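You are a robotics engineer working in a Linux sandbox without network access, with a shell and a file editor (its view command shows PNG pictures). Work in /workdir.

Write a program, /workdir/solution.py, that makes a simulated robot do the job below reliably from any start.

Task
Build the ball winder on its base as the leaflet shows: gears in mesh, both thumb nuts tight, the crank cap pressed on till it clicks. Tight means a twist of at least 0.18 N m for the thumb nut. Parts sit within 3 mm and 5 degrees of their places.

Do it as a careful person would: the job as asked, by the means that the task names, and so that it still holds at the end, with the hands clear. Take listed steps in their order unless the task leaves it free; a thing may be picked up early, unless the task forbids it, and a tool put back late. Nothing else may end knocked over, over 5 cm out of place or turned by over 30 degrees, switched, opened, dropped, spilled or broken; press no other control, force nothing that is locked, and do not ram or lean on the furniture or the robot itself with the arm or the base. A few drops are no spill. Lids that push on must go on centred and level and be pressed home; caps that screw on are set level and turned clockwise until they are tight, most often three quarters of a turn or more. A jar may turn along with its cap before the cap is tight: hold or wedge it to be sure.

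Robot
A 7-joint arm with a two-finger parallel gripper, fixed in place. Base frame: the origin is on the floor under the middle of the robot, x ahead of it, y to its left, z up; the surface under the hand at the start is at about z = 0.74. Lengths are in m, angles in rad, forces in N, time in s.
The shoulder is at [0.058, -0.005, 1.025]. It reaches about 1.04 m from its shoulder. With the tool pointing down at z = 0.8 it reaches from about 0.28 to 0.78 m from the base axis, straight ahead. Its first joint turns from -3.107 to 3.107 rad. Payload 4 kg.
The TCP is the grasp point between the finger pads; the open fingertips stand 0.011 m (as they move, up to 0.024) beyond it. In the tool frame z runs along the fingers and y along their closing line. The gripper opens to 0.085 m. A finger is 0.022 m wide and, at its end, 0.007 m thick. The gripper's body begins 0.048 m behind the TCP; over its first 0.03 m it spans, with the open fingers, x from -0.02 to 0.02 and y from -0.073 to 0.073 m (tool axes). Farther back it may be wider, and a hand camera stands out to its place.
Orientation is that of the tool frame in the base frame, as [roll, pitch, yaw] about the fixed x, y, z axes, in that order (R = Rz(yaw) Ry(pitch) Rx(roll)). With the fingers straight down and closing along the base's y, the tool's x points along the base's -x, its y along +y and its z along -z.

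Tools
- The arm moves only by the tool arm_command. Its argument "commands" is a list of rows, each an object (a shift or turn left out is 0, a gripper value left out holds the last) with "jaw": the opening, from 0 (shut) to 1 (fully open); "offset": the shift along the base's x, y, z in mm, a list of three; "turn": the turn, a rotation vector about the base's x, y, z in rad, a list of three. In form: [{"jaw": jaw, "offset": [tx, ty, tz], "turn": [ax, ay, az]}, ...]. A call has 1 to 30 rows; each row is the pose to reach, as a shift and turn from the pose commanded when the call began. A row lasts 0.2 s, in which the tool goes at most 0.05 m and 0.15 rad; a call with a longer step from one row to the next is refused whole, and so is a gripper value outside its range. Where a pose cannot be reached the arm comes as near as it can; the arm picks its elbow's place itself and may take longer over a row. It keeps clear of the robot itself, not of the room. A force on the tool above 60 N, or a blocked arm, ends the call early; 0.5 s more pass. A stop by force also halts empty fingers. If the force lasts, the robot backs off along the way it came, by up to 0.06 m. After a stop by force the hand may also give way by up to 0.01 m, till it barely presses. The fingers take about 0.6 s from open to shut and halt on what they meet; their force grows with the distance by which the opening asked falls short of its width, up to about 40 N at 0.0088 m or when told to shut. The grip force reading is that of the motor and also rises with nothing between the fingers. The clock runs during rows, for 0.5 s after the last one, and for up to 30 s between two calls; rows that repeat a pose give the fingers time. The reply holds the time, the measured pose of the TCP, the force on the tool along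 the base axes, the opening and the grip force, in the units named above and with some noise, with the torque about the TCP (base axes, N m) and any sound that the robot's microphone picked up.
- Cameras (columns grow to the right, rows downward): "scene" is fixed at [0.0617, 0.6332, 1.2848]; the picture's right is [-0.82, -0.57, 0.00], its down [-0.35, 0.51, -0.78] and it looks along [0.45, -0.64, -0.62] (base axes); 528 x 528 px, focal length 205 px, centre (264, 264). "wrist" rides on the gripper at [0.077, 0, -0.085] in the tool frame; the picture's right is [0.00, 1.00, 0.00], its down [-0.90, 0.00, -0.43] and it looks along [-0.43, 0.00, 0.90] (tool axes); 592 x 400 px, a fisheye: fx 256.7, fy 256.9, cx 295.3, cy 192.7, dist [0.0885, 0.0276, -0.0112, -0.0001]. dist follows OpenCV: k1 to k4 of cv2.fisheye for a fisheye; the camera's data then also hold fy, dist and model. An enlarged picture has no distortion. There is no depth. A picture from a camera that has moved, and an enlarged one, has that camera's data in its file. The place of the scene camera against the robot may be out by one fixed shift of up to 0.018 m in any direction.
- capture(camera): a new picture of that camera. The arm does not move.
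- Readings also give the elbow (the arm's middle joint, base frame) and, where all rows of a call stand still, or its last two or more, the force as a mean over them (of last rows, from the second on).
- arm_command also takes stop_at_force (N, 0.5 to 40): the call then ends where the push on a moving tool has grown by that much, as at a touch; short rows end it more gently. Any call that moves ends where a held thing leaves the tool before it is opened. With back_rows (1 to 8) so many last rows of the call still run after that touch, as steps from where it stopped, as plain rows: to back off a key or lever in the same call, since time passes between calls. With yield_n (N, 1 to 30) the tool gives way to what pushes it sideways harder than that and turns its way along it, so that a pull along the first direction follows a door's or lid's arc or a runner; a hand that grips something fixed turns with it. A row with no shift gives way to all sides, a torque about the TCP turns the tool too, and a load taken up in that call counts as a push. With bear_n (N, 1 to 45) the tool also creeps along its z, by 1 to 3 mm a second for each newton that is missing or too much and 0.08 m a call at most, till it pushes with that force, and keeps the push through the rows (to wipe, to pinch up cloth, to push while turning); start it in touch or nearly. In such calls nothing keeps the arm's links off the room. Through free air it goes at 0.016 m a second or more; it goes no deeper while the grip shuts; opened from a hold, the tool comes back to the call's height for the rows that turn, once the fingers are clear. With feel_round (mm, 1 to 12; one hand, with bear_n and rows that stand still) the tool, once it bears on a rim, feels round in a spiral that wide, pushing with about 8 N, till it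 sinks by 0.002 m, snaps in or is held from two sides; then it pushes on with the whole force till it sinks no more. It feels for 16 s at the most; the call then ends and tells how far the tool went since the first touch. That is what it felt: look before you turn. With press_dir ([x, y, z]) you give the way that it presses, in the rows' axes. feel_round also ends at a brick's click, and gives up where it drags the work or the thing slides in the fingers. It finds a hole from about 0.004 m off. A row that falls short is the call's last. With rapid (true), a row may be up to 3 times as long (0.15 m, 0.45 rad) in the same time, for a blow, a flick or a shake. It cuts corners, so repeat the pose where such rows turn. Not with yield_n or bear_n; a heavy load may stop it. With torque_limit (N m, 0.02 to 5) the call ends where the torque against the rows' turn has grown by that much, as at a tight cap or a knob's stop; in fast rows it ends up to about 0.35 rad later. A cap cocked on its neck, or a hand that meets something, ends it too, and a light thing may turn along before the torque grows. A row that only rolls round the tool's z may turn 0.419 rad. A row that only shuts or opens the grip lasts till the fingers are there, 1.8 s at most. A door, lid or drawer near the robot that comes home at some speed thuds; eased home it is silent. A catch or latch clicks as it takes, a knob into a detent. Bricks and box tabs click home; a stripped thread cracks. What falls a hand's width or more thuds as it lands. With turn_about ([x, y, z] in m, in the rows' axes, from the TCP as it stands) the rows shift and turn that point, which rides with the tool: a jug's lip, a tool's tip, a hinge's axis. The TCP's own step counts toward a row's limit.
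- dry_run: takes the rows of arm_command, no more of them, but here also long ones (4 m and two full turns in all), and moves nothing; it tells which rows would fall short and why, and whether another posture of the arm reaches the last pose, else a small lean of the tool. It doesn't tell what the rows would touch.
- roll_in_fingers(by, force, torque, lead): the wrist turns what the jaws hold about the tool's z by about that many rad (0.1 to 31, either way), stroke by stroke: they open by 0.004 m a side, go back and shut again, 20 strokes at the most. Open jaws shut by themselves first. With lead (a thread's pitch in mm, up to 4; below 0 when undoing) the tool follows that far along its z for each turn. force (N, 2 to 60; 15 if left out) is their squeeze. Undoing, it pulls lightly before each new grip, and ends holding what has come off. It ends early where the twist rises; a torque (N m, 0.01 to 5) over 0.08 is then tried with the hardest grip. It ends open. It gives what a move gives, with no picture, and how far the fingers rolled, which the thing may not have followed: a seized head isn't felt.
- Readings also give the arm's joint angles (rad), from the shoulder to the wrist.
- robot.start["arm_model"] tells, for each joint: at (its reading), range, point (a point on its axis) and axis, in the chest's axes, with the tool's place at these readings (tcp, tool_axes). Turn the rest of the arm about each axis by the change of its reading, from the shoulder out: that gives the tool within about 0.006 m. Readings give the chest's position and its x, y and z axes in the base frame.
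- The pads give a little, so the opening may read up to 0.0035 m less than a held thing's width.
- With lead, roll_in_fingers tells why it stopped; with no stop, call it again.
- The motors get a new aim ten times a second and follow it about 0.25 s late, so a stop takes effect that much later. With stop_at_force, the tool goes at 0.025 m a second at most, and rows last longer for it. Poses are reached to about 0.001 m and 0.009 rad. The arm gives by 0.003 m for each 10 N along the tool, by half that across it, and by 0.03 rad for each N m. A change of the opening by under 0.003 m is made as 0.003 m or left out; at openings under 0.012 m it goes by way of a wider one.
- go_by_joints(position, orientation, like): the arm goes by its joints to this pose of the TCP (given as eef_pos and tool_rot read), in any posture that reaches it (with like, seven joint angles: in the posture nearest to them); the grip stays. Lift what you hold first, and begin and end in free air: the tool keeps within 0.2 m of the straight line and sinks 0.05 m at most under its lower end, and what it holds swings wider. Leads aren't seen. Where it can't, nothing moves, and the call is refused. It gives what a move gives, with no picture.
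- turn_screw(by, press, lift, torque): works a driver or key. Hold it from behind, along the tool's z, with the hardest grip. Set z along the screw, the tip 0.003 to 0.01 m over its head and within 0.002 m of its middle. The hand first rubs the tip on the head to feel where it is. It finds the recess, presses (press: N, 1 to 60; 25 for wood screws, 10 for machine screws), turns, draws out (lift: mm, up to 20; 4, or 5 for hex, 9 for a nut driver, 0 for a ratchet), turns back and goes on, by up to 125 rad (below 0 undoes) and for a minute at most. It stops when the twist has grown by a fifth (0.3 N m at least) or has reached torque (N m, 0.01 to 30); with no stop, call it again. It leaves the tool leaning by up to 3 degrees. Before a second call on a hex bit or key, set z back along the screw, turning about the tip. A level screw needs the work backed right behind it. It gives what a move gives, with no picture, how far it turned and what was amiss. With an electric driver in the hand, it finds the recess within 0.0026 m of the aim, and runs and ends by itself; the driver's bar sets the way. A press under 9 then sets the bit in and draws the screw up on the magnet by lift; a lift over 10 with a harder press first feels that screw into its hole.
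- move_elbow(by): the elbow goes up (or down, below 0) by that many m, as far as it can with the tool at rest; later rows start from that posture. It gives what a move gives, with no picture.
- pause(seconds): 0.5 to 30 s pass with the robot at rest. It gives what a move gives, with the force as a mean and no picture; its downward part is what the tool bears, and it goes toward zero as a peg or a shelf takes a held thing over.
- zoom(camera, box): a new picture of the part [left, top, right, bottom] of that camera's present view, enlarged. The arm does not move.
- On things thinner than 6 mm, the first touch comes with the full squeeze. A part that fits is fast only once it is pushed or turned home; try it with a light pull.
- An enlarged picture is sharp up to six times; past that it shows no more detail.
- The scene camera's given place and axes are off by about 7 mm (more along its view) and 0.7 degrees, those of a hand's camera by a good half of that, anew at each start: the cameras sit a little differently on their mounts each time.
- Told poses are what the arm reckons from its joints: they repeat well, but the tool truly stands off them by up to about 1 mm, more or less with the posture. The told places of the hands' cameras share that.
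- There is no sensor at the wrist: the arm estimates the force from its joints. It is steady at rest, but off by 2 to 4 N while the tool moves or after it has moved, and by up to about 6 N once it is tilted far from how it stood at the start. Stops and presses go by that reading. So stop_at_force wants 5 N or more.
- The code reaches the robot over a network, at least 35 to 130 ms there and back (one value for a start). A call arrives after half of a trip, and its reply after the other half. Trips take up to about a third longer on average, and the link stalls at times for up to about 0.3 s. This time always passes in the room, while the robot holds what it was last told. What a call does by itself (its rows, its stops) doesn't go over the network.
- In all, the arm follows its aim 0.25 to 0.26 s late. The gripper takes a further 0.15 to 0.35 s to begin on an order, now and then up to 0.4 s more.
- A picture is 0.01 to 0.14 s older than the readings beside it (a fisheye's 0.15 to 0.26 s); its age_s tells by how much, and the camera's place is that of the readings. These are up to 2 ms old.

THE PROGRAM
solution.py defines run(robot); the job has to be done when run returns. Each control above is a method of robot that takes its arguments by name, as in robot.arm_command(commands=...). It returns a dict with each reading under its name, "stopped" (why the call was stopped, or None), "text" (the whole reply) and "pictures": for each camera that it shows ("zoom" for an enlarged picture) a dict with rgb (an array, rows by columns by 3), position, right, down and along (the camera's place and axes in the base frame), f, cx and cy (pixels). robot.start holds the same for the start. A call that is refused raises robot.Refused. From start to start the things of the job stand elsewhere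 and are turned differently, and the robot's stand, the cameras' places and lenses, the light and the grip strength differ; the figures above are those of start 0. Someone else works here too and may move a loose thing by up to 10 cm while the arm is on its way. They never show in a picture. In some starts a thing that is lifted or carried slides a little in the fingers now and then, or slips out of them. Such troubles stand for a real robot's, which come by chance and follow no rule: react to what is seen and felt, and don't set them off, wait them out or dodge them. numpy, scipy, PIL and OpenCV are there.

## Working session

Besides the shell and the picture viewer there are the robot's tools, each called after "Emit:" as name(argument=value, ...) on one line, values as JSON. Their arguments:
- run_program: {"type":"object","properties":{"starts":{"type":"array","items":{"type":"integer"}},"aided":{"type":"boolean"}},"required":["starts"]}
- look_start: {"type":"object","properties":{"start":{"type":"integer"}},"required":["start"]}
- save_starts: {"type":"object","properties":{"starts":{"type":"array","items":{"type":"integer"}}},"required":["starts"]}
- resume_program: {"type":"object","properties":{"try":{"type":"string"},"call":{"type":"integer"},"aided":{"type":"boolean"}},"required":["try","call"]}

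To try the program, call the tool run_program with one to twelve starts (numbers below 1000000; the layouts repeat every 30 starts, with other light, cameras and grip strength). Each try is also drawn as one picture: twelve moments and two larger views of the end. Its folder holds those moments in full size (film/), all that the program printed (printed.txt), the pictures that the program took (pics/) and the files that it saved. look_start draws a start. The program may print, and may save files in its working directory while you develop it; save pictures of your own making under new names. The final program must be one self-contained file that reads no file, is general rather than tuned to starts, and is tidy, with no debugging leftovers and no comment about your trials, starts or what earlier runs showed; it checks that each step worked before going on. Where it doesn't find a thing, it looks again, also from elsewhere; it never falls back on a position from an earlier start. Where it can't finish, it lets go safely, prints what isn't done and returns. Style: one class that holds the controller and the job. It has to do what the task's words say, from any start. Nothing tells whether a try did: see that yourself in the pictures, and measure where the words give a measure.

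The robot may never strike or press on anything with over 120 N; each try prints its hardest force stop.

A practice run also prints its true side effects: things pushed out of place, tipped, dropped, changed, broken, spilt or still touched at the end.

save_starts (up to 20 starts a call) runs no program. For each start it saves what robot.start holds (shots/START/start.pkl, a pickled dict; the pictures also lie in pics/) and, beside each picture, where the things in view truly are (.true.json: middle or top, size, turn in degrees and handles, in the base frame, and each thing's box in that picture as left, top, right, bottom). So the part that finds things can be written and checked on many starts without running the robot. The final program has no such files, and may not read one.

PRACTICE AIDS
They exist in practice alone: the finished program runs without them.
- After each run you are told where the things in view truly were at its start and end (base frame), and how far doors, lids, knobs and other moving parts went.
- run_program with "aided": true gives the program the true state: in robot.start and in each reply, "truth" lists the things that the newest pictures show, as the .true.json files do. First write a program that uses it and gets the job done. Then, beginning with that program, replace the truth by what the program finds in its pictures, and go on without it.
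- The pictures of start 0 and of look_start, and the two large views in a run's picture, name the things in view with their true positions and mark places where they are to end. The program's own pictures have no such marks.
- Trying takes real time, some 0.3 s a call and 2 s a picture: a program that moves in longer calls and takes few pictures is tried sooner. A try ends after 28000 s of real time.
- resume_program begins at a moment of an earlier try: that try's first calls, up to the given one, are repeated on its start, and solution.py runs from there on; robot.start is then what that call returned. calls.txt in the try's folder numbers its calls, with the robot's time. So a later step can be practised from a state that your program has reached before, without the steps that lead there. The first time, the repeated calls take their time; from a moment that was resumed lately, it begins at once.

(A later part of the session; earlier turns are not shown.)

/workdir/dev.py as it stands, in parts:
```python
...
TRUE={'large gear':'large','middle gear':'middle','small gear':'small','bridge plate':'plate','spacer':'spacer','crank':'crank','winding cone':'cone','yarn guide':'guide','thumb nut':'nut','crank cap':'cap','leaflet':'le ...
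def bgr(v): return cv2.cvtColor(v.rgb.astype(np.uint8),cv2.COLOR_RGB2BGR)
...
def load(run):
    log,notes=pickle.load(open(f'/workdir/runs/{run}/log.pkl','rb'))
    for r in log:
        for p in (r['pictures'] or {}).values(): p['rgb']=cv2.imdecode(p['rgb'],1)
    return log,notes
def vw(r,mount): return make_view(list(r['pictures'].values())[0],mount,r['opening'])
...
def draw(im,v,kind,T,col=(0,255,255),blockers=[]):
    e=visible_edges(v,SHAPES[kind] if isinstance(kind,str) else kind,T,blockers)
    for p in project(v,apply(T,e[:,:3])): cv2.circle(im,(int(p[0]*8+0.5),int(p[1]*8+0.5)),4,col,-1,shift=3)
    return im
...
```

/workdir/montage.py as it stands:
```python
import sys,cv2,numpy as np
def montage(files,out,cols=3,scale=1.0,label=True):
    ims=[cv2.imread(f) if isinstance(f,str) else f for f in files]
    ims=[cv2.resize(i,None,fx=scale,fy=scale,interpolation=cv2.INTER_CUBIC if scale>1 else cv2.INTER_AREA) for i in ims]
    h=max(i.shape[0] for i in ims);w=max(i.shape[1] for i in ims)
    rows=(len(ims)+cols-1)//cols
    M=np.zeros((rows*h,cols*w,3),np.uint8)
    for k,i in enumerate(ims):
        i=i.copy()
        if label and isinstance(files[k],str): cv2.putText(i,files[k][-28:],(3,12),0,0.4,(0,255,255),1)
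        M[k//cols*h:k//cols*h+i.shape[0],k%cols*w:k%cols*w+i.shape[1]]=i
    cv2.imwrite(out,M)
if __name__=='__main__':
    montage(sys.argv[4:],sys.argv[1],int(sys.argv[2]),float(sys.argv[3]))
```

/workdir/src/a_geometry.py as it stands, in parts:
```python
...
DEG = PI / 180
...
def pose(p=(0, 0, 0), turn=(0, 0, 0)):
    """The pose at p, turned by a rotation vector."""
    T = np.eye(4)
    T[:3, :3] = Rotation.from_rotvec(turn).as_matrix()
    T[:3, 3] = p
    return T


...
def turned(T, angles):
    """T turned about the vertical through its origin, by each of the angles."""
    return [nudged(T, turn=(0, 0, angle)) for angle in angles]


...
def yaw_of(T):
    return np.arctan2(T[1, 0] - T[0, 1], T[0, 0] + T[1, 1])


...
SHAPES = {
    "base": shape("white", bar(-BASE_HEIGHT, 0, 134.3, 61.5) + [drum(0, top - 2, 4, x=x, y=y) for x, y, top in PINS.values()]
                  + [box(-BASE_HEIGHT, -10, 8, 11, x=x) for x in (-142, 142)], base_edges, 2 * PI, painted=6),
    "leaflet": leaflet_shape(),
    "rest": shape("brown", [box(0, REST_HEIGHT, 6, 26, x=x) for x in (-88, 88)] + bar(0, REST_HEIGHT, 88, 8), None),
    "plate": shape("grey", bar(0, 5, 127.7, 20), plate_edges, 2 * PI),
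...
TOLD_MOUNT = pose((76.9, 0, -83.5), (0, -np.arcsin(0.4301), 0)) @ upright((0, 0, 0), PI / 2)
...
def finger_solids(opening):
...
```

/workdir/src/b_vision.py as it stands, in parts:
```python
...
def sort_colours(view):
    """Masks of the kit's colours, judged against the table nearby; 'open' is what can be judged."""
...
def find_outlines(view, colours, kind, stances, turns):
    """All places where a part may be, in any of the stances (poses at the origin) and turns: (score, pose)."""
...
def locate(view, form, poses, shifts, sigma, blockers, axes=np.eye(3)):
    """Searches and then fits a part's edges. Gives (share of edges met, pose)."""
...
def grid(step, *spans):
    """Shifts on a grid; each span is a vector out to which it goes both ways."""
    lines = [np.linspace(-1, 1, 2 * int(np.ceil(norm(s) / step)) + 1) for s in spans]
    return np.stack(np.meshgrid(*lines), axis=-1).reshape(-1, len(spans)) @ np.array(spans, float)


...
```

View /tmp/m.png

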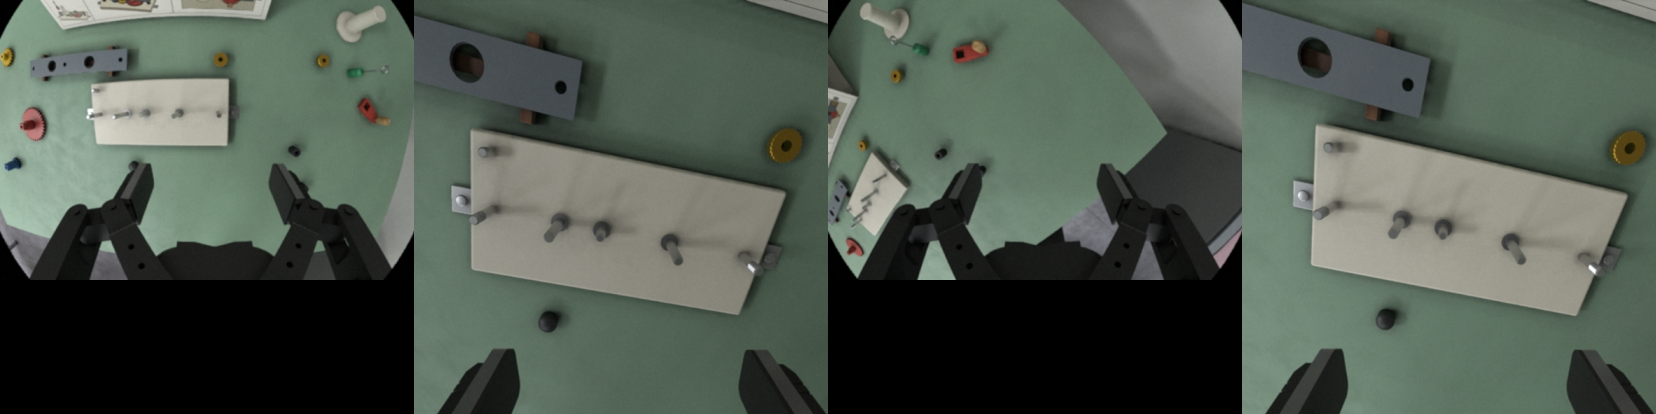

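```bash
cd /workdir; awk '/== nut/,0' runs/023_start2/say.txt | cut -c1-120 | grep  "examine\|stroke\|tight\|lower" | head -32 | tr '\n' ';'; echo; grep examine runs/023_start4/say.txt | tail -3;  python - <<'EOF'
from dev import *
log,n=load('023_start7')
v=vw(log[3],TOLD_MOUNT); c=sort_colours(v)
for sc,T in find_outlines(v,c,'base',[pose((0,0,756))],36): print(sc,T[:3,3],yaw_of(T)/DEG)
v2=vw(log[5],TOLD_MOUNT)
for g in (24,):
  print(locate(v2,SHAPES['base'],turned(T,np.add.outer((0,180),np.arange(-5,5.1)).ravel()*DEG),grid(1.0,(g,0,0),(0,g,0)),[3,3,3,.005,.005,.02],[(finger_solids(85),v2.tool,5)])[0])
print([ (t['name'],t['centre']) for t in log[3]['truth'] if t['name'] not in TRUE])
im=bgr(v); im[c['white']]=(0,0,255)
im2=draw(bgr(v2),v2,'base',T)
log,n=load('023_start2'); a=bgr(vw(log[178],n['mount']))
log,n=load('023_start4'); b=bgr(vw(log[106],n['mount'])) if log[106]['pictures'] else bgr(vw(log[107],n['mount']))
montage([im,im2,a,b],'/tmp/m.png',4,0.7)
EOF
```

```text
[166] examine nut [0.94] [ 229.65 -582.16  740.  ] 10.2 moved [-0.96  0.23];[179] examine nut [0.5] [ 327.16 -534.61  740.  ] -4.1 moved [-0.36  0.43];[191] lower -1.3 [1.0, -1.3, 1.5] ;[193] stroke 1.8 [-3.4, 2.2, -0.1] None;[198] stroke 3.2 [-0.2, -1.3, 2.2] stopped in row 4: the torque grew by the amount asked; the commanded pose is now the ;[204] stroke 4.0 [-5.1, 0.9, 5.9] None;[209] stroke 7.6 [-2.7, 1.5, 5.0] None;[214] stroke 11.2 [-2.6, 0.6, 6.7] None;[219] stroke 14.8 [-3.3, 1.0, 2.3] None;[224] stroke 18.4 [-2.7, 2.0, -0.1] None;[229] stroke 22.0 [-3.3, 1.0, 0.4] None;[234] stroke 25.6 [-4.5, 1.0, 0.8] None;[239] stroke 29.2 [-5.2, 1.3, 1.5] None;[244] stroke 32.8 [-4.7, 2.8, 0.3] None;[249] stroke 36.4 [-5.6, 2.9, 2.2] None;[254] stroke 40.0 [-3.4, 2.0, 1.3] None;[259] stroke 43.6 [-3.0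, 1.9, 2.3] None;[264] stroke 45.0 [-0.1, -1.5, 2.2] stopped in row 5: the torque grew by the amount asked; the commanded pose is now the;[270] stroke 45.8 [-2.0, -1.5, 1.4] None;[275] stroke 49.4 [-3.3, 2.4, 2.6] None;[280] stroke 53.0 [-4.3, 3.9, 2.4] None;[285] stroke 56.6 [-1.6, 0.9, 1.1] None;[290] stroke 60.2 [-3.3, 2.8, -0.9] None;[294] TROUBLE the nut does not get tight;[302] lower -0.6 [0.2, -1.1, 1.5] ;[311] examine nut [0.52] [ 294.83 -533.42  740.  ] -17.7 moved [ 0.92 -2.68];[325] lower -1.1 [1.8, -2.9, 0.2] ;[333] lower 0.0 [0.3, -2.3, 2.6] ;
[95] examine spacer [0.86, 0.49] [ 596.73 -382.66  740.  ] 0.0 moved [ 2.63 -0.95]
[108] examine spacer [0.43, 0.4] [ 563.42 -256.72  740.  ] -0.0 moved [ 1.53 -1.29]
[118] examine spacer [0.44, 0.39] [ 563.57 -256.34  740.  ] -0.0 moved [0.15 0.39]
0.9188728377907944 [584.01  98.81 756.  ] 88.74999999999999
0.43754600527355175 [611.25 102.27 756.  ] 106.24999999999999
0.43630402160931947 [ 832.98 -381.53  756.  ] 108.74999999999999
0.0
[('plate rest', [0.692, 0.281, 0.746])]
```

View /tmp/m.png

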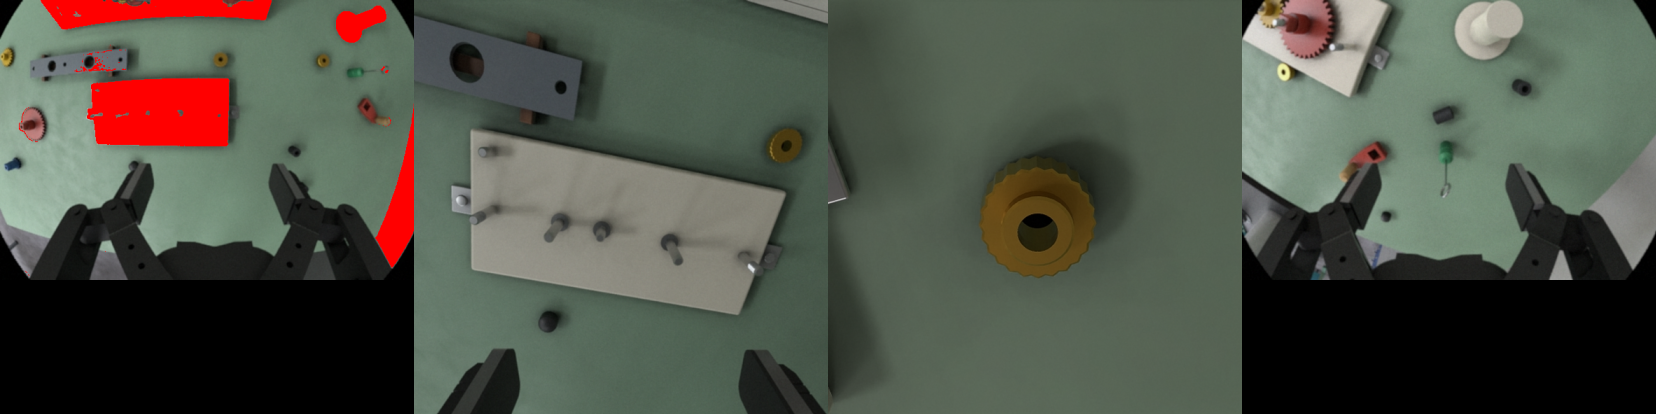

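```bash
cd /workdir && ls && wc -l src/* && cat src/a_geometry.py
```

```text
dev.py
lib0.py
m_base.py
m_base2.py
m_col.py
m_fing.py
m_parts.py
m_parts2.py
mk.sh
mkres.py
montage.py
pics
runs
shots
slips.py
solution.py
src
start0
t1.py
t2.py
t_find.py
t_lay.py
t_mount.py
t_sur.py
vis.py
  415 src/a_geometry.py
  342 src/b_vision.py
  574 src/c_job.py
   59 src/z_dev.py
 1390 total
"""Builds the ball winder on its base, in the order of the leaflet.

Lengths are in mm, angles in rad, poses are 4 x 4 matrices. A part's own frame has its origin in
the middle of its foot, with z up its bore. The winder's frame lies on top of its base, with x to
the right and y to the back as in the leaflet's view from above.
"""
from itertools import product
from types import SimpleNamespace as Record

import cv2
import numpy as np
from scipy.spatial import ConvexHull
from scipy.spatial.transform import Rotation

PI = np.pi
DEG = PI / 180
UP = np.array([0.0, 0.0, 1.0])
inv = np.linalg.inv
norm = np.linalg.norm


# ---------------------------------------------------------------- poses

def pose(p=(0, 0, 0), turn=(0, 0, 0)):
    """The pose at p, turned by a rotation vector."""
    T = np.eye(4)
    T[:3, :3] = Rotation.from_rotvec(turn).as_matrix()
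    T[:3, 3] = p
    return T


def upright(p, yaw=0.0):
    return pose(p, (0, 0, yaw))


def apply(T, points):
    return np.asarray(points, float) @ T[:3, :3].T + T[:3, 3]


def nudged(T, shift=(0, 0, 0), turn=(0, 0, 0)):
    """T shifted, and turned about its own origin, along the world's axes."""
    moved = pose(turn=turn) @ T
    moved[:3, 3] = T[:3, 3] + shift
    return moved


def turned(T, angles):
    """T turned about the vertical through its origin, by each of the angles."""
    return [nudged(T, turn=(0, 0, angle)) for angle in angles]


def turn_between(A, B):
    return Rotation.from_matrix(B[:3, :3] @ A[:3, :3].T).as_rotvec()


def yaw_of(T):
    return np.arctan2(T[1, 0] - T[0, 1], T[0, 0] + T[1, 1])


def lean_of(T):
    return np.arccos(np.clip(T[2, 2], -1, 1))


def wrap(angle, period=2 * PI):
    return (angle + period / 2) % period - period / 2


# ---------------------------------------------------------------- solids

def drum(z0, z1, r0, r1=None, x=0, y=0):
    return ("drum", x, y, z0, z1, r0, r0 if r1 is None else r1)


def box(z0, z1, half_x, half_y, x=0, y=0):
    return ("box", x, y, z0, z1, half_x, half_y)


def bar(z0, z1, half_x, half_y):
    """A long box in six pieces, so that its outline can bend in the fisheye."""
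    return [box(z0, z1, half_x / 6 + 0.3, half_y, x=half_x * k / 6) for k in range(-5, 6, 2)]


def gap_to(solids, points):
    """Distance of each point from the nearest solid; below zero inside."""
    gap = np.full(points.shape[:-1], np.inf)
    for form, x, y, z0, z1, a, b in solids:
        dx, dy, z = points[..., 0] - x, points[..., 1] - y, points[..., 2]
        if form == "drum":
            side = np.hypot(dx, dy) - a - (b - a) * np.clip((z - z0) / (z1 - z0), 0, 1)
        else:
            side = np.maximum(abs(dx) - a, abs(dy) - b)
        gap = np.minimum(gap, np.maximum(side, np.maximum(z0 - z, z - z1)))
    return gap


def lowest_point(solids, T):
    """The height of the lowest point of the solids at the pose T."""
    up = T[2, :3]
    return T[2, 3] + min(up[0] * x + up[1] * y + min(up[2] * z0, up[2] * z1)
                         - (max(a, b) * np.hypot(*up[:2]) if form == "drum" else abs(up[0]) * a + abs(up[1]) * b)
                         for form, x, y, z0, z1, a, b in solids)


def skin(solids, step=5.0):
    """Points spread over the surfaces of the solids."""
    points = []
    for form, x, y, z0, z1, a, b in solids:
        if form == "drum":
            rim = np.linspace(0, 2 * PI, max(10, int(2 * PI * max(a, b) / step)), endpoint=False)
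            rim, half = np.column_stack([np.cos(rim), np.sin(rim)]), max(a, b)
        else:
            t = np.linspace(-1, 1, int(2 * max(a, b) / step) + 2)
            rim = np.vstack([np.column_stack(c) for s in (-1, 1) for c in ((t, 0 * t + s), (0 * t + s, t))])
            half = min(a, b)
        levels = [(1, t) for t in np.linspace(0, 1, int((z1 - z0) / step) + 2)]
        levels += [(s, 1) for s in np.arange(0, 1, min(1, 1.5 * step / half))]
        for scale, t in levels:
            size = a + (b - a) * t if form == "drum" else np.array([a, b])
            points.append(np.column_stack([rim * size * scale + (x, y), np.full(len(rim), z0 + (z1 - z0) * t)]))
    return np.vstack(points)


def hidden(solids, points, eye, margin):
    """Which points the solids, grown by margin, hide from the eye."""
    steps = np.concatenate([np.arange(0.7, 12, 0.7), np.arange(12, 140, 2.0)])
    way = (eye - points) / norm(eye - points, axis=1, keepdims=True)
    return (gap_to(solids, points[:, None] + way[:, None] * steps[:, None]) < margin).any(axis=1)


# ---------------------------------------------------------------- edges: rows of place and direction

def ring(r, z, x=0, y=0):
    a = np.linspace(0, 2 * PI, int(np.clip(5 * r, 28, 90)), endpoint=False)
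    return np.column_stack([x + r * np.cos(a), y + r * np.sin(a), z + 0 * a, -np.sin(a), np.cos(a), 0 * a])


def line(a, b, count=None, trim=0.08):
    a, b = np.array(a, float), np.array(b, float)
    length = norm(b - a)
    t = np.linspace(trim, 1 - trim, count or int(np.clip(length / 1.5, 3, 50)))[:, None]
    return np.hstack([a + t * (b - a), np.tile((b - a) / length, (len(t), 1))])


def square(half_x, half_y):
    return np.array([[half_x, half_y], [-half_x, half_y], [-half_x, -half_y], [half_x, -half_y]])


def polygon(corners, z):
    return np.vstack([line((*a, z), (*b, z)) for a, b in zip(corners, np.roll(corners, -1, axis=0))])


def flanks(eye, z0, z1, r0, r1=None, x=0, y=0):
    """The two lines at which a drum's side is seen to end."""
    r1 = r0 if r1 is None else r1
    dx, dy = eye[0] - x, eye[1] - y
    spread = np.arccos(np.clip((r0 + (r1 - r0) * (eye[2] - z0) / (z1 - z0)) / (np.hypot(dx, dy) + 1e-6), -1, 1))
    count = int(np.clip((z1 - z0) / 2, 4, 16))
    return np.vstack([line((x + r0 * np.cos(a), y + r0 * np.sin(a), z0),
                           (x + r1 * np.cos(a), y + r1 * np.sin(a), z1), count)
                      for a in np.arctan2(dy, dx) + np.array([-spread, spread])])


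def rounded_block(eye, corners, z0, z1, radius):
    """The outline of a block with rounded edges; its corners run anticlockwise."""
    edges = []
    for a, b in zip(corners, np.roll(corners, -1, axis=0)):
        out = np.array([b[1] - a[1], a[0] - b[0]]) / norm(b - a)
        across = (eye[:2] - a) @ out + radius
        z = z1 - radius if across < radius else z0 + radius
        rise = eye[2] - z
        angle = np.arctan2(rise, across) - np.arccos(radius / np.hypot(across, rise))
        shift, z = out * radius * (np.cos(angle) - 1), z + radius * np.sin(angle)
        edges.append(line((*(a + shift), z), (*(b + shift), z), trim=min(0.3, 4 / norm(b - a))))
    return np.vstack(edges)


def teeth(count, root, tip):
    tooth = [line((root, s * 2.3, 8), (tip, s * 0.95, 8), 2, 0.3) for s in (-1, 1)]
    tooth.append(line((tip, -1, 8), (tip, 1, 8), 1, 0.5))
    return np.vstack([moved_edges(upright((0, 0, 0), 2 * PI * k / count), np.vstack(tooth)) for k in range(count)])


def flutes(count, root, tip, z):
    corners = [(r * np.cos(k * PI / count), r * np.sin(k * PI / count), z) for k, r in enumerate([tip, root] * count + [tip])]
    return np.vstack([line(a, b, 1, 0.5) for a, b in zip(corners, corners[1:])])


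def moved_edges(T, edges):
    return np.hstack([apply(T, edges[:, :3]), edges[:, 3:] @ T[:3, :3].T])


def hoop(eye, z, radius, wire):
    a = np.linspace(0, 2 * PI, 28, endpoint=False)
    middle = np.column_stack([radius * np.cos(a), 0 * a, z + radius * np.sin(a)])
    along = np.column_stack([-np.sin(a), 0 * a, np.cos(a)])
    out = np.cross(along, eye - middle)
    out /= norm(out, axis=1, keepdims=True)
    return np.vstack([np.hstack([middle + s * wire * out, along]) for s in (-1, 1)])


# ---------------------------------------------------------------- the kit

BASE_HEIGHT = 16.0
REST_HEIGHT = 12.0
PINS = {"large": (45.1, 0, 54), "middle": (-17.7, 0, 29), "small": (-55.5, 0, 54),
        "right": (115, 0, 43), "left": (-115, 0, 43), "corner": (-118, 47, 18)}
AXLES = ("large", "middle", "small")
CRANK_ARM = np.array([[-13.5, -13.5], [13.5, -13.5], [53, -7.3], [53, 7.3], [13.5, 13.5], [-13.5, 13.5]])
DRIVE_EDGES = np.vstack([ring(4.2, 41), polygon(square(6.8, 6.8), 41), polygon(square(8, 8), 39.5),
                         ring(11.4, 28), ring(12, 27.4)]
                        + [line((*c, 28), (*c, 39.5)) for c in square(8, 8)])
NUT_EDGES = [ring(4.3, 15), flutes(24, 12.45, 13.1, 14.4), flutes(24, 12.45, 13.1, 5.6)]
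DRIVE_SOLIDS = [drum(0, 27.6, 12), box(20, 39.8, 8, 8), box(30, 41, 6.8, 6.8)]


def base_edges(eye):
    edges = [rounded_block(eye, square(135, 62), -BASE_HEIGHT, 0, 2)]
    for name, (x, y, top) in PINS.items():
        edges += [ring(2.95 if name in ("left", "right") else 2.8, top, x, y), flanks(eye, 4, top - 3, 4, x=x, y=y)]
        if name in AXLES:
            edges.append(ring(8, 2, x, y))
    return edges


def plate_edges(eye):
    holes = (("left", 4.3), ("right", 4.3), ("middle", 4.2), ("large", 12.5), ("small", 12.5))
    return [polygon(square(128, 20), 5)] + [ring(r, 5, PINS[name][0]) for name, r in holes]


def shape(colour, solids, edges, period=None, painted=None):
    """period: the turn after which it looks the same; painted: how many of the solids have the colour."""
    hulls = [skin([s], 12.0) for s in solids]
    return Record(colour=colour, solids=solids, opaque=solids, edges=edges, period=period, teeth=0, skin=skin(solids, 4.0),
                  hulls=hulls, painted=hulls[:painted], middle=skin(solids[:painted]).mean(axis=0), height=max(s[4] for s in solids))


def gear(colour, count, root, hub, hub_edges, period):
    wheel = teeth(count, root, root + 5.1)
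    form = shape(colour, [drum(0, 7.9, root + 3)] + hub, lambda eye: [wheel, hub_edges, flanks(eye, 9, hub[0][4] - 1, hub[0][5])], period)
    form.opaque, form.teeth = [drum(0, 7.9, root)] + hub, count
    return form


def joined(things):
    """The things as one shape in the world's frame."""
    def edges(eye):
        return [moved_edges(t.pose, np.vstack(SHAPES[t.kind].edges(apply(inv(t.pose), eye)))) for t in things]

    return Record(opaque=[], edges=edges, period=None, teeth=0)


def leaflet_shape():
    """The leaflet on its stand, from the middle of its lower edge: a wedge with a foot behind."""
    def slope(x, t):
        return np.array([210 * x, 146 * t, 3 + 262 * t])

    cells = [np.array([slope(x + dx, t + dt) for dx in (0, 0.25) for dt in (0, 0.25)])
             for x in np.arange(-1, 1, 0.25) for t in np.arange(0, 1, 0.25)]
    sheet = np.array([slope(x, t) for x in np.linspace(-1, 1, 54) for t in np.linspace(0, 1, 40)])
    foot = (1, 1.32, 0.02)
    edges = [line(slope(-1, 0), slope(1, 0))] + [line(slope(x, 0), slope(x, 0.8), 25) for x in (-1, 1)]
    return Record(solids=[], opaque=[], edges=lambda eye: edges, skin=np.vstack([sheet, sheet[abs(sheet[:, 0]) > 200] * foot]),
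                  hulls=[np.vstack([cell, cell * foot]) for cell in cells])


SHAPES = {
    "base": shape("white", bar(-BASE_HEIGHT, 0, 134.3, 61.5) + [drum(0, top - 2, 4, x=x, y=y) for x, y, top in PINS.values()]
                  + [box(-BASE_HEIGHT, -10, 8, 11, x=x) for x in (-142, 142)], base_edges, 2 * PI, painted=6),
    "leaflet": leaflet_shape(),
    "rest": shape("brown", [box(0, REST_HEIGHT, 6, 26, x=x) for x in (-88, 88)] + bar(0, REST_HEIGHT, 88, 8), None),
    "plate": shape("grey", bar(0, 5, 127.7, 20), plate_edges, 2 * PI),
    "large": gear("red", 32, 37, DRIVE_SOLIDS, DRIVE_EDGES, PI / 2),
    "middle": gear("yellow", 18, 19.6, [drum(0, 20.6, 9)], np.vstack([ring(4.2, 21), ring(8.4, 21), ring(9, 20.4)]), PI / 9),
    "small": gear("blue", 12, 12.1, DRIVE_SOLIDS, DRIVE_EDGES, PI / 2),
    "cone": shape("white", [drum(0, 4, 34), drum(3, 84, 17.3, 12.9), drum(83, 88, 15, 14)],
                  lambda eye: [ring(34, 0), ring(34, 4), ring(15, 84), ring(14, 88), flanks(eye, 5, 78, 17.2, 13.2)]),
    "crank": shape("red", [box(0, 11.5, 13, 13), box(0, 11.5, 11, 11, x=22), box(0, 11.5, 11, 8, x=41),
                           drum(11, 43, 7, 9, x=44.5), drum(42.5, 48, 9, 4.5, x=44.5)],
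                   lambda eye: [polygon(square(8.25, 8.25), 12), rounded_block(eye, CRANK_ARM, 0, 12, 1.5)], 2 * PI,
                   painted=3),
    "nut": shape("yellow", [drum(5, 14.5, 12.5), drum(0, 5.5, 8)], lambda eye: NUT_EDGES, PI / 12),
    "guide": shape("green", [drum(0, 30, 10), drum(29.5, 35, 10, 5), drum(34, 84, 1.3), box(83, 100, 8, 1)],
                   lambda eye: [ring(10, 0), ring(10, 16.5), ring(10, 30), ring(5, 35), flanks(eye, 1, 29, 10),
                                flanks(eye, 38, 80, 1.5), hoop(eye, 91, 7.5, 1.3)], PI, painted=2),
    "spacer": shape("black", [drum(0, 23.6, 9)],
                    lambda eye: [ring(4.4, 24), ring(8.4, 24), ring(9, 23.4), ring(9, 0.5), flanks(eye, 1, 23, 9)]),
    "cap": shape("black", [drum(0, 10, 10), drum(9, 12.6, 9.4), drum(12, 14.5, 8.5, 3)],
                 lambda eye: [ring(10, 0), ring(10, 10), ring(9.4, 12.6), flanks(eye, 1, 10, 10)]),
}

# The leaflet's steps: the part, its pin, and the height of its foot over the base.
STEPS = [("large", "large", 2), ("middle", "middle", 2), ("small", "small", 2), ("spacer", "right", 0), ("spacer", "left", 0),
         ("plate", None, 24), ("nut", "right", 29), ("nut", "left", 29), ("crank", "large", 29), ("cap", "large", 43),
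         ("cone", "small", 29), ("guide", "corner", 0)]
THREAD_LENGTH = 7.3
THREAD_PITCH = 1.25

# Where each part is gripped: its width there, and the height of the fingertips over its foot.
GRIPS = {"large": (24, 10.5), "middle": (18, 10.5), "small": (24, 10.5), "spacer": (18, 5), "plate": (40, -6),
         "nut": (26, 3), "crank": (27, 2.5), "cap": (20, 2), "cone": (30, 50), "guide": (20, 8)}

# How the hand may stand to a part to mount it, or to fetch it: tilt and cant in degrees, and how far aside.
STRAIGHT = [(0, 0, aside) for aside in (0, -4.5, 4.5)]
MOUNTING = {"plate": list(product((0, 8, 16, 24, 32), (0, -3, 3, -6, 6), [0])), "guide": [(28, 0, 0), (36, 0, 0)],
            "nut": STRAIGHT[:1], "cap": STRAIGHT[:1]}
FETCHING = [(0, 0, aside) for aside in (0, -7, 7)] + [(tilt, 0, 0) for tilt in range(7, 56, 7)]
CLEAR_HEIGHT = 118.0

# The turns, in degrees, that a close look tries from what the outline suggested.
TURNS_TO_TRY = {"large": np.arange(0, 11.25, 0.75), "middle": np.arange(0, 20, 1.25), "small": np.arange(0, 30, 2),
                "plate": np.add.outer((0, 180), np.arange(-4, 4.1, 0.5)).ravel(), "crank": np.arange(-14, 14.1),
                "guide": np.arange(0, 180, 5), "nut": np.arange(0, 15, 1.5)}


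def alike(kind):
    """The kinds that can't be told apart from afar."""
    return ("spacer", "cap") if kind in ("spacer", "cap") else (kind,)


def overlap(a, b):
    """Whether two things would take up the same room."""
    points = apply(inv(b.pose) @ a.pose, SHAPES[a.kind].skin[::3])
    near = a.kind in alike(b.kind) and norm((a.pose - b.pose)[:2, 3]) < 17
    return near or gap_to(SHAPES[b.kind].solids, points).min() < -2


# ---------------------------------------------------------------- the hand, in the tool's frame

FULL_OPENING = 85.0
PALM = [box(-80, -58, 30, 45)]
TOLD_MOUNT = pose((76.9, 0, -83.5), (0, -np.arcsin(0.4301), 0)) @ upright((0, 0, 0), PI / 2)


def fingertip(opening):
    """How far the fingertips stand beyond the TCP."""
    return np.sqrt(57.5 ** 2 - (opening / 2 - 5.7) ** 2) - 33


def finger_solids(opening):
    tip, half = fingertip(opening), opening / 2
    return [solid for s in (-1, 1) for solid in (
        box(tip - 37.5, tip, 11, 3.5, y=s * (half + 3.5)),
        box(tip - 37.5, tip - 8, 8, 3.5, y=s * (half + 9)),
        box(tip - 58, tip - 36, 19.5, 9, y=s * (half + 10)),
        box(tip - 58, tip - 36, 14, 17, y=s * (half + 18)),
        box(-66, tip - 56, 19.5, half / 4 + 24, y=s * (0.75 * half + 25)))]


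def hand_solids(opening):
    body = [box(-100, -60, 30, 70), drum(-330, -72, 46), box(-130, -84, 15, 22, x=-48)]
    cameras = [box(-135, -74, 38, 20, x=68), box(-180, -140, 40, 50, x=42)]
    return finger_solids(opening) + body + cameras


# ---------------------------------------------------------------- the arm

TABLE = 740.0
SHOULDER = np.array([60.0, 0.0, 1025.0])
WRIST_TO_TCP = 309.5
REACH = 727.0
ROLL_LIMIT = 150 * DEG
DOWN = pose(turn=(PI, 0, 0))


def tool_pose(p, heading, tilt=0.0, cant=0.0):
    """Fingers down, the camera toward heading; tilt swings the fingers toward the camera's side, cant across."""
    return upright(p, heading) @ pose(turn=(0, -tilt, 0)) @ pose(turn=(cant, 0, 0)) @ DOWN


def grip_pose(kind, heading, tilt=0.0, cant=0.0, aside=0.0):
    """The tool's pose in a part's frame, aside along the pads; a tilted pad meets the part with its lower corner."""
    width, height = GRIPS[kind]
    aside += min(tilt / 0.5, 1) * (0 if kind == "plate" else 8)
    T = tool_pose((0, 0, height + (11 - aside) * np.sin(tilt)), heading, tilt, cant)
    return T @ pose((aside, 0, -fingertip(width)))


def to_polar(T):
    """A tool pose as the arm sees it: radius, bearing, height, roll from the bearing, tilt and cant."""
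    x, y = T[:2, 3] - SHOULDER[:2]
    heading, pitch, cant = Rotation.from_matrix((T @ DOWN)[:3, :3]).as_euler("ZYX")
    return np.array([np.hypot(x, y), np.arctan2(y, x), T[2, 3], wrap(heading - np.arctan2(y, x)), -pitch, cant])


def from_polar(radius, bearing, height, roll, tilt=0.0, cant=0.0):
    p = (SHOULDER[0] + radius * np.cos(bearing), SHOULDER[1] + radius * np.sin(bearing), height)
    return tool_pose(p, bearing + roll, tilt, cant)


def within_reach(T):
    """T, drawn in level toward the shoulder as far as the arm needs."""
    wrist = apply(T, (0, 0, -WRIST_TO_TCP)) - SHOULDER
    share = np.sqrt(max(REACH ** 2 - wrist[2] ** 2, 0)) / norm(wrist[:2])
    return nudged(T, wrist * (1, 1, 0) * min(share - 1, 0))


def reachable(T, rise=40):
    """Whether the arm can take the pose and rise straight from it."""
    raised, wrist = nudged(T, rise * UP), apply(T, (0, 0, -WRIST_TO_TCP)) - SHOULDER
    return abs(to_polar(T)[3]) < ROLL_LIMIT and norm(wrist) > 275 and norm(within_reach(raised) - raised) < 0.01


def between(A, B, step):
    """Poses from A to B, at most step and a row's turn apart."""
    shift, turn = B[:3, 3] - A[:3, 3], turn_between(A, B)
    count = int(max(norm(shift) / step, norm(turn) / 0.145)) + 1
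    return [nudged(A, shift * k / count, turn * k / count) for k in range(1, count + 1)]


def swing(a, b):
    """Poses along an even change of the polar figures."""
    d = b - a
    length = norm([d[0], d[1] * max(a[0], b[0]), d[2]])
    count = int(max(length / 36, (abs(d[1] + d[3]) + abs(d[4]) + abs(d[5])) / 0.14)) + 1
    return [within_reach(from_polar(*(a + d * k / count))) for k in range(1, count + 1)]
```

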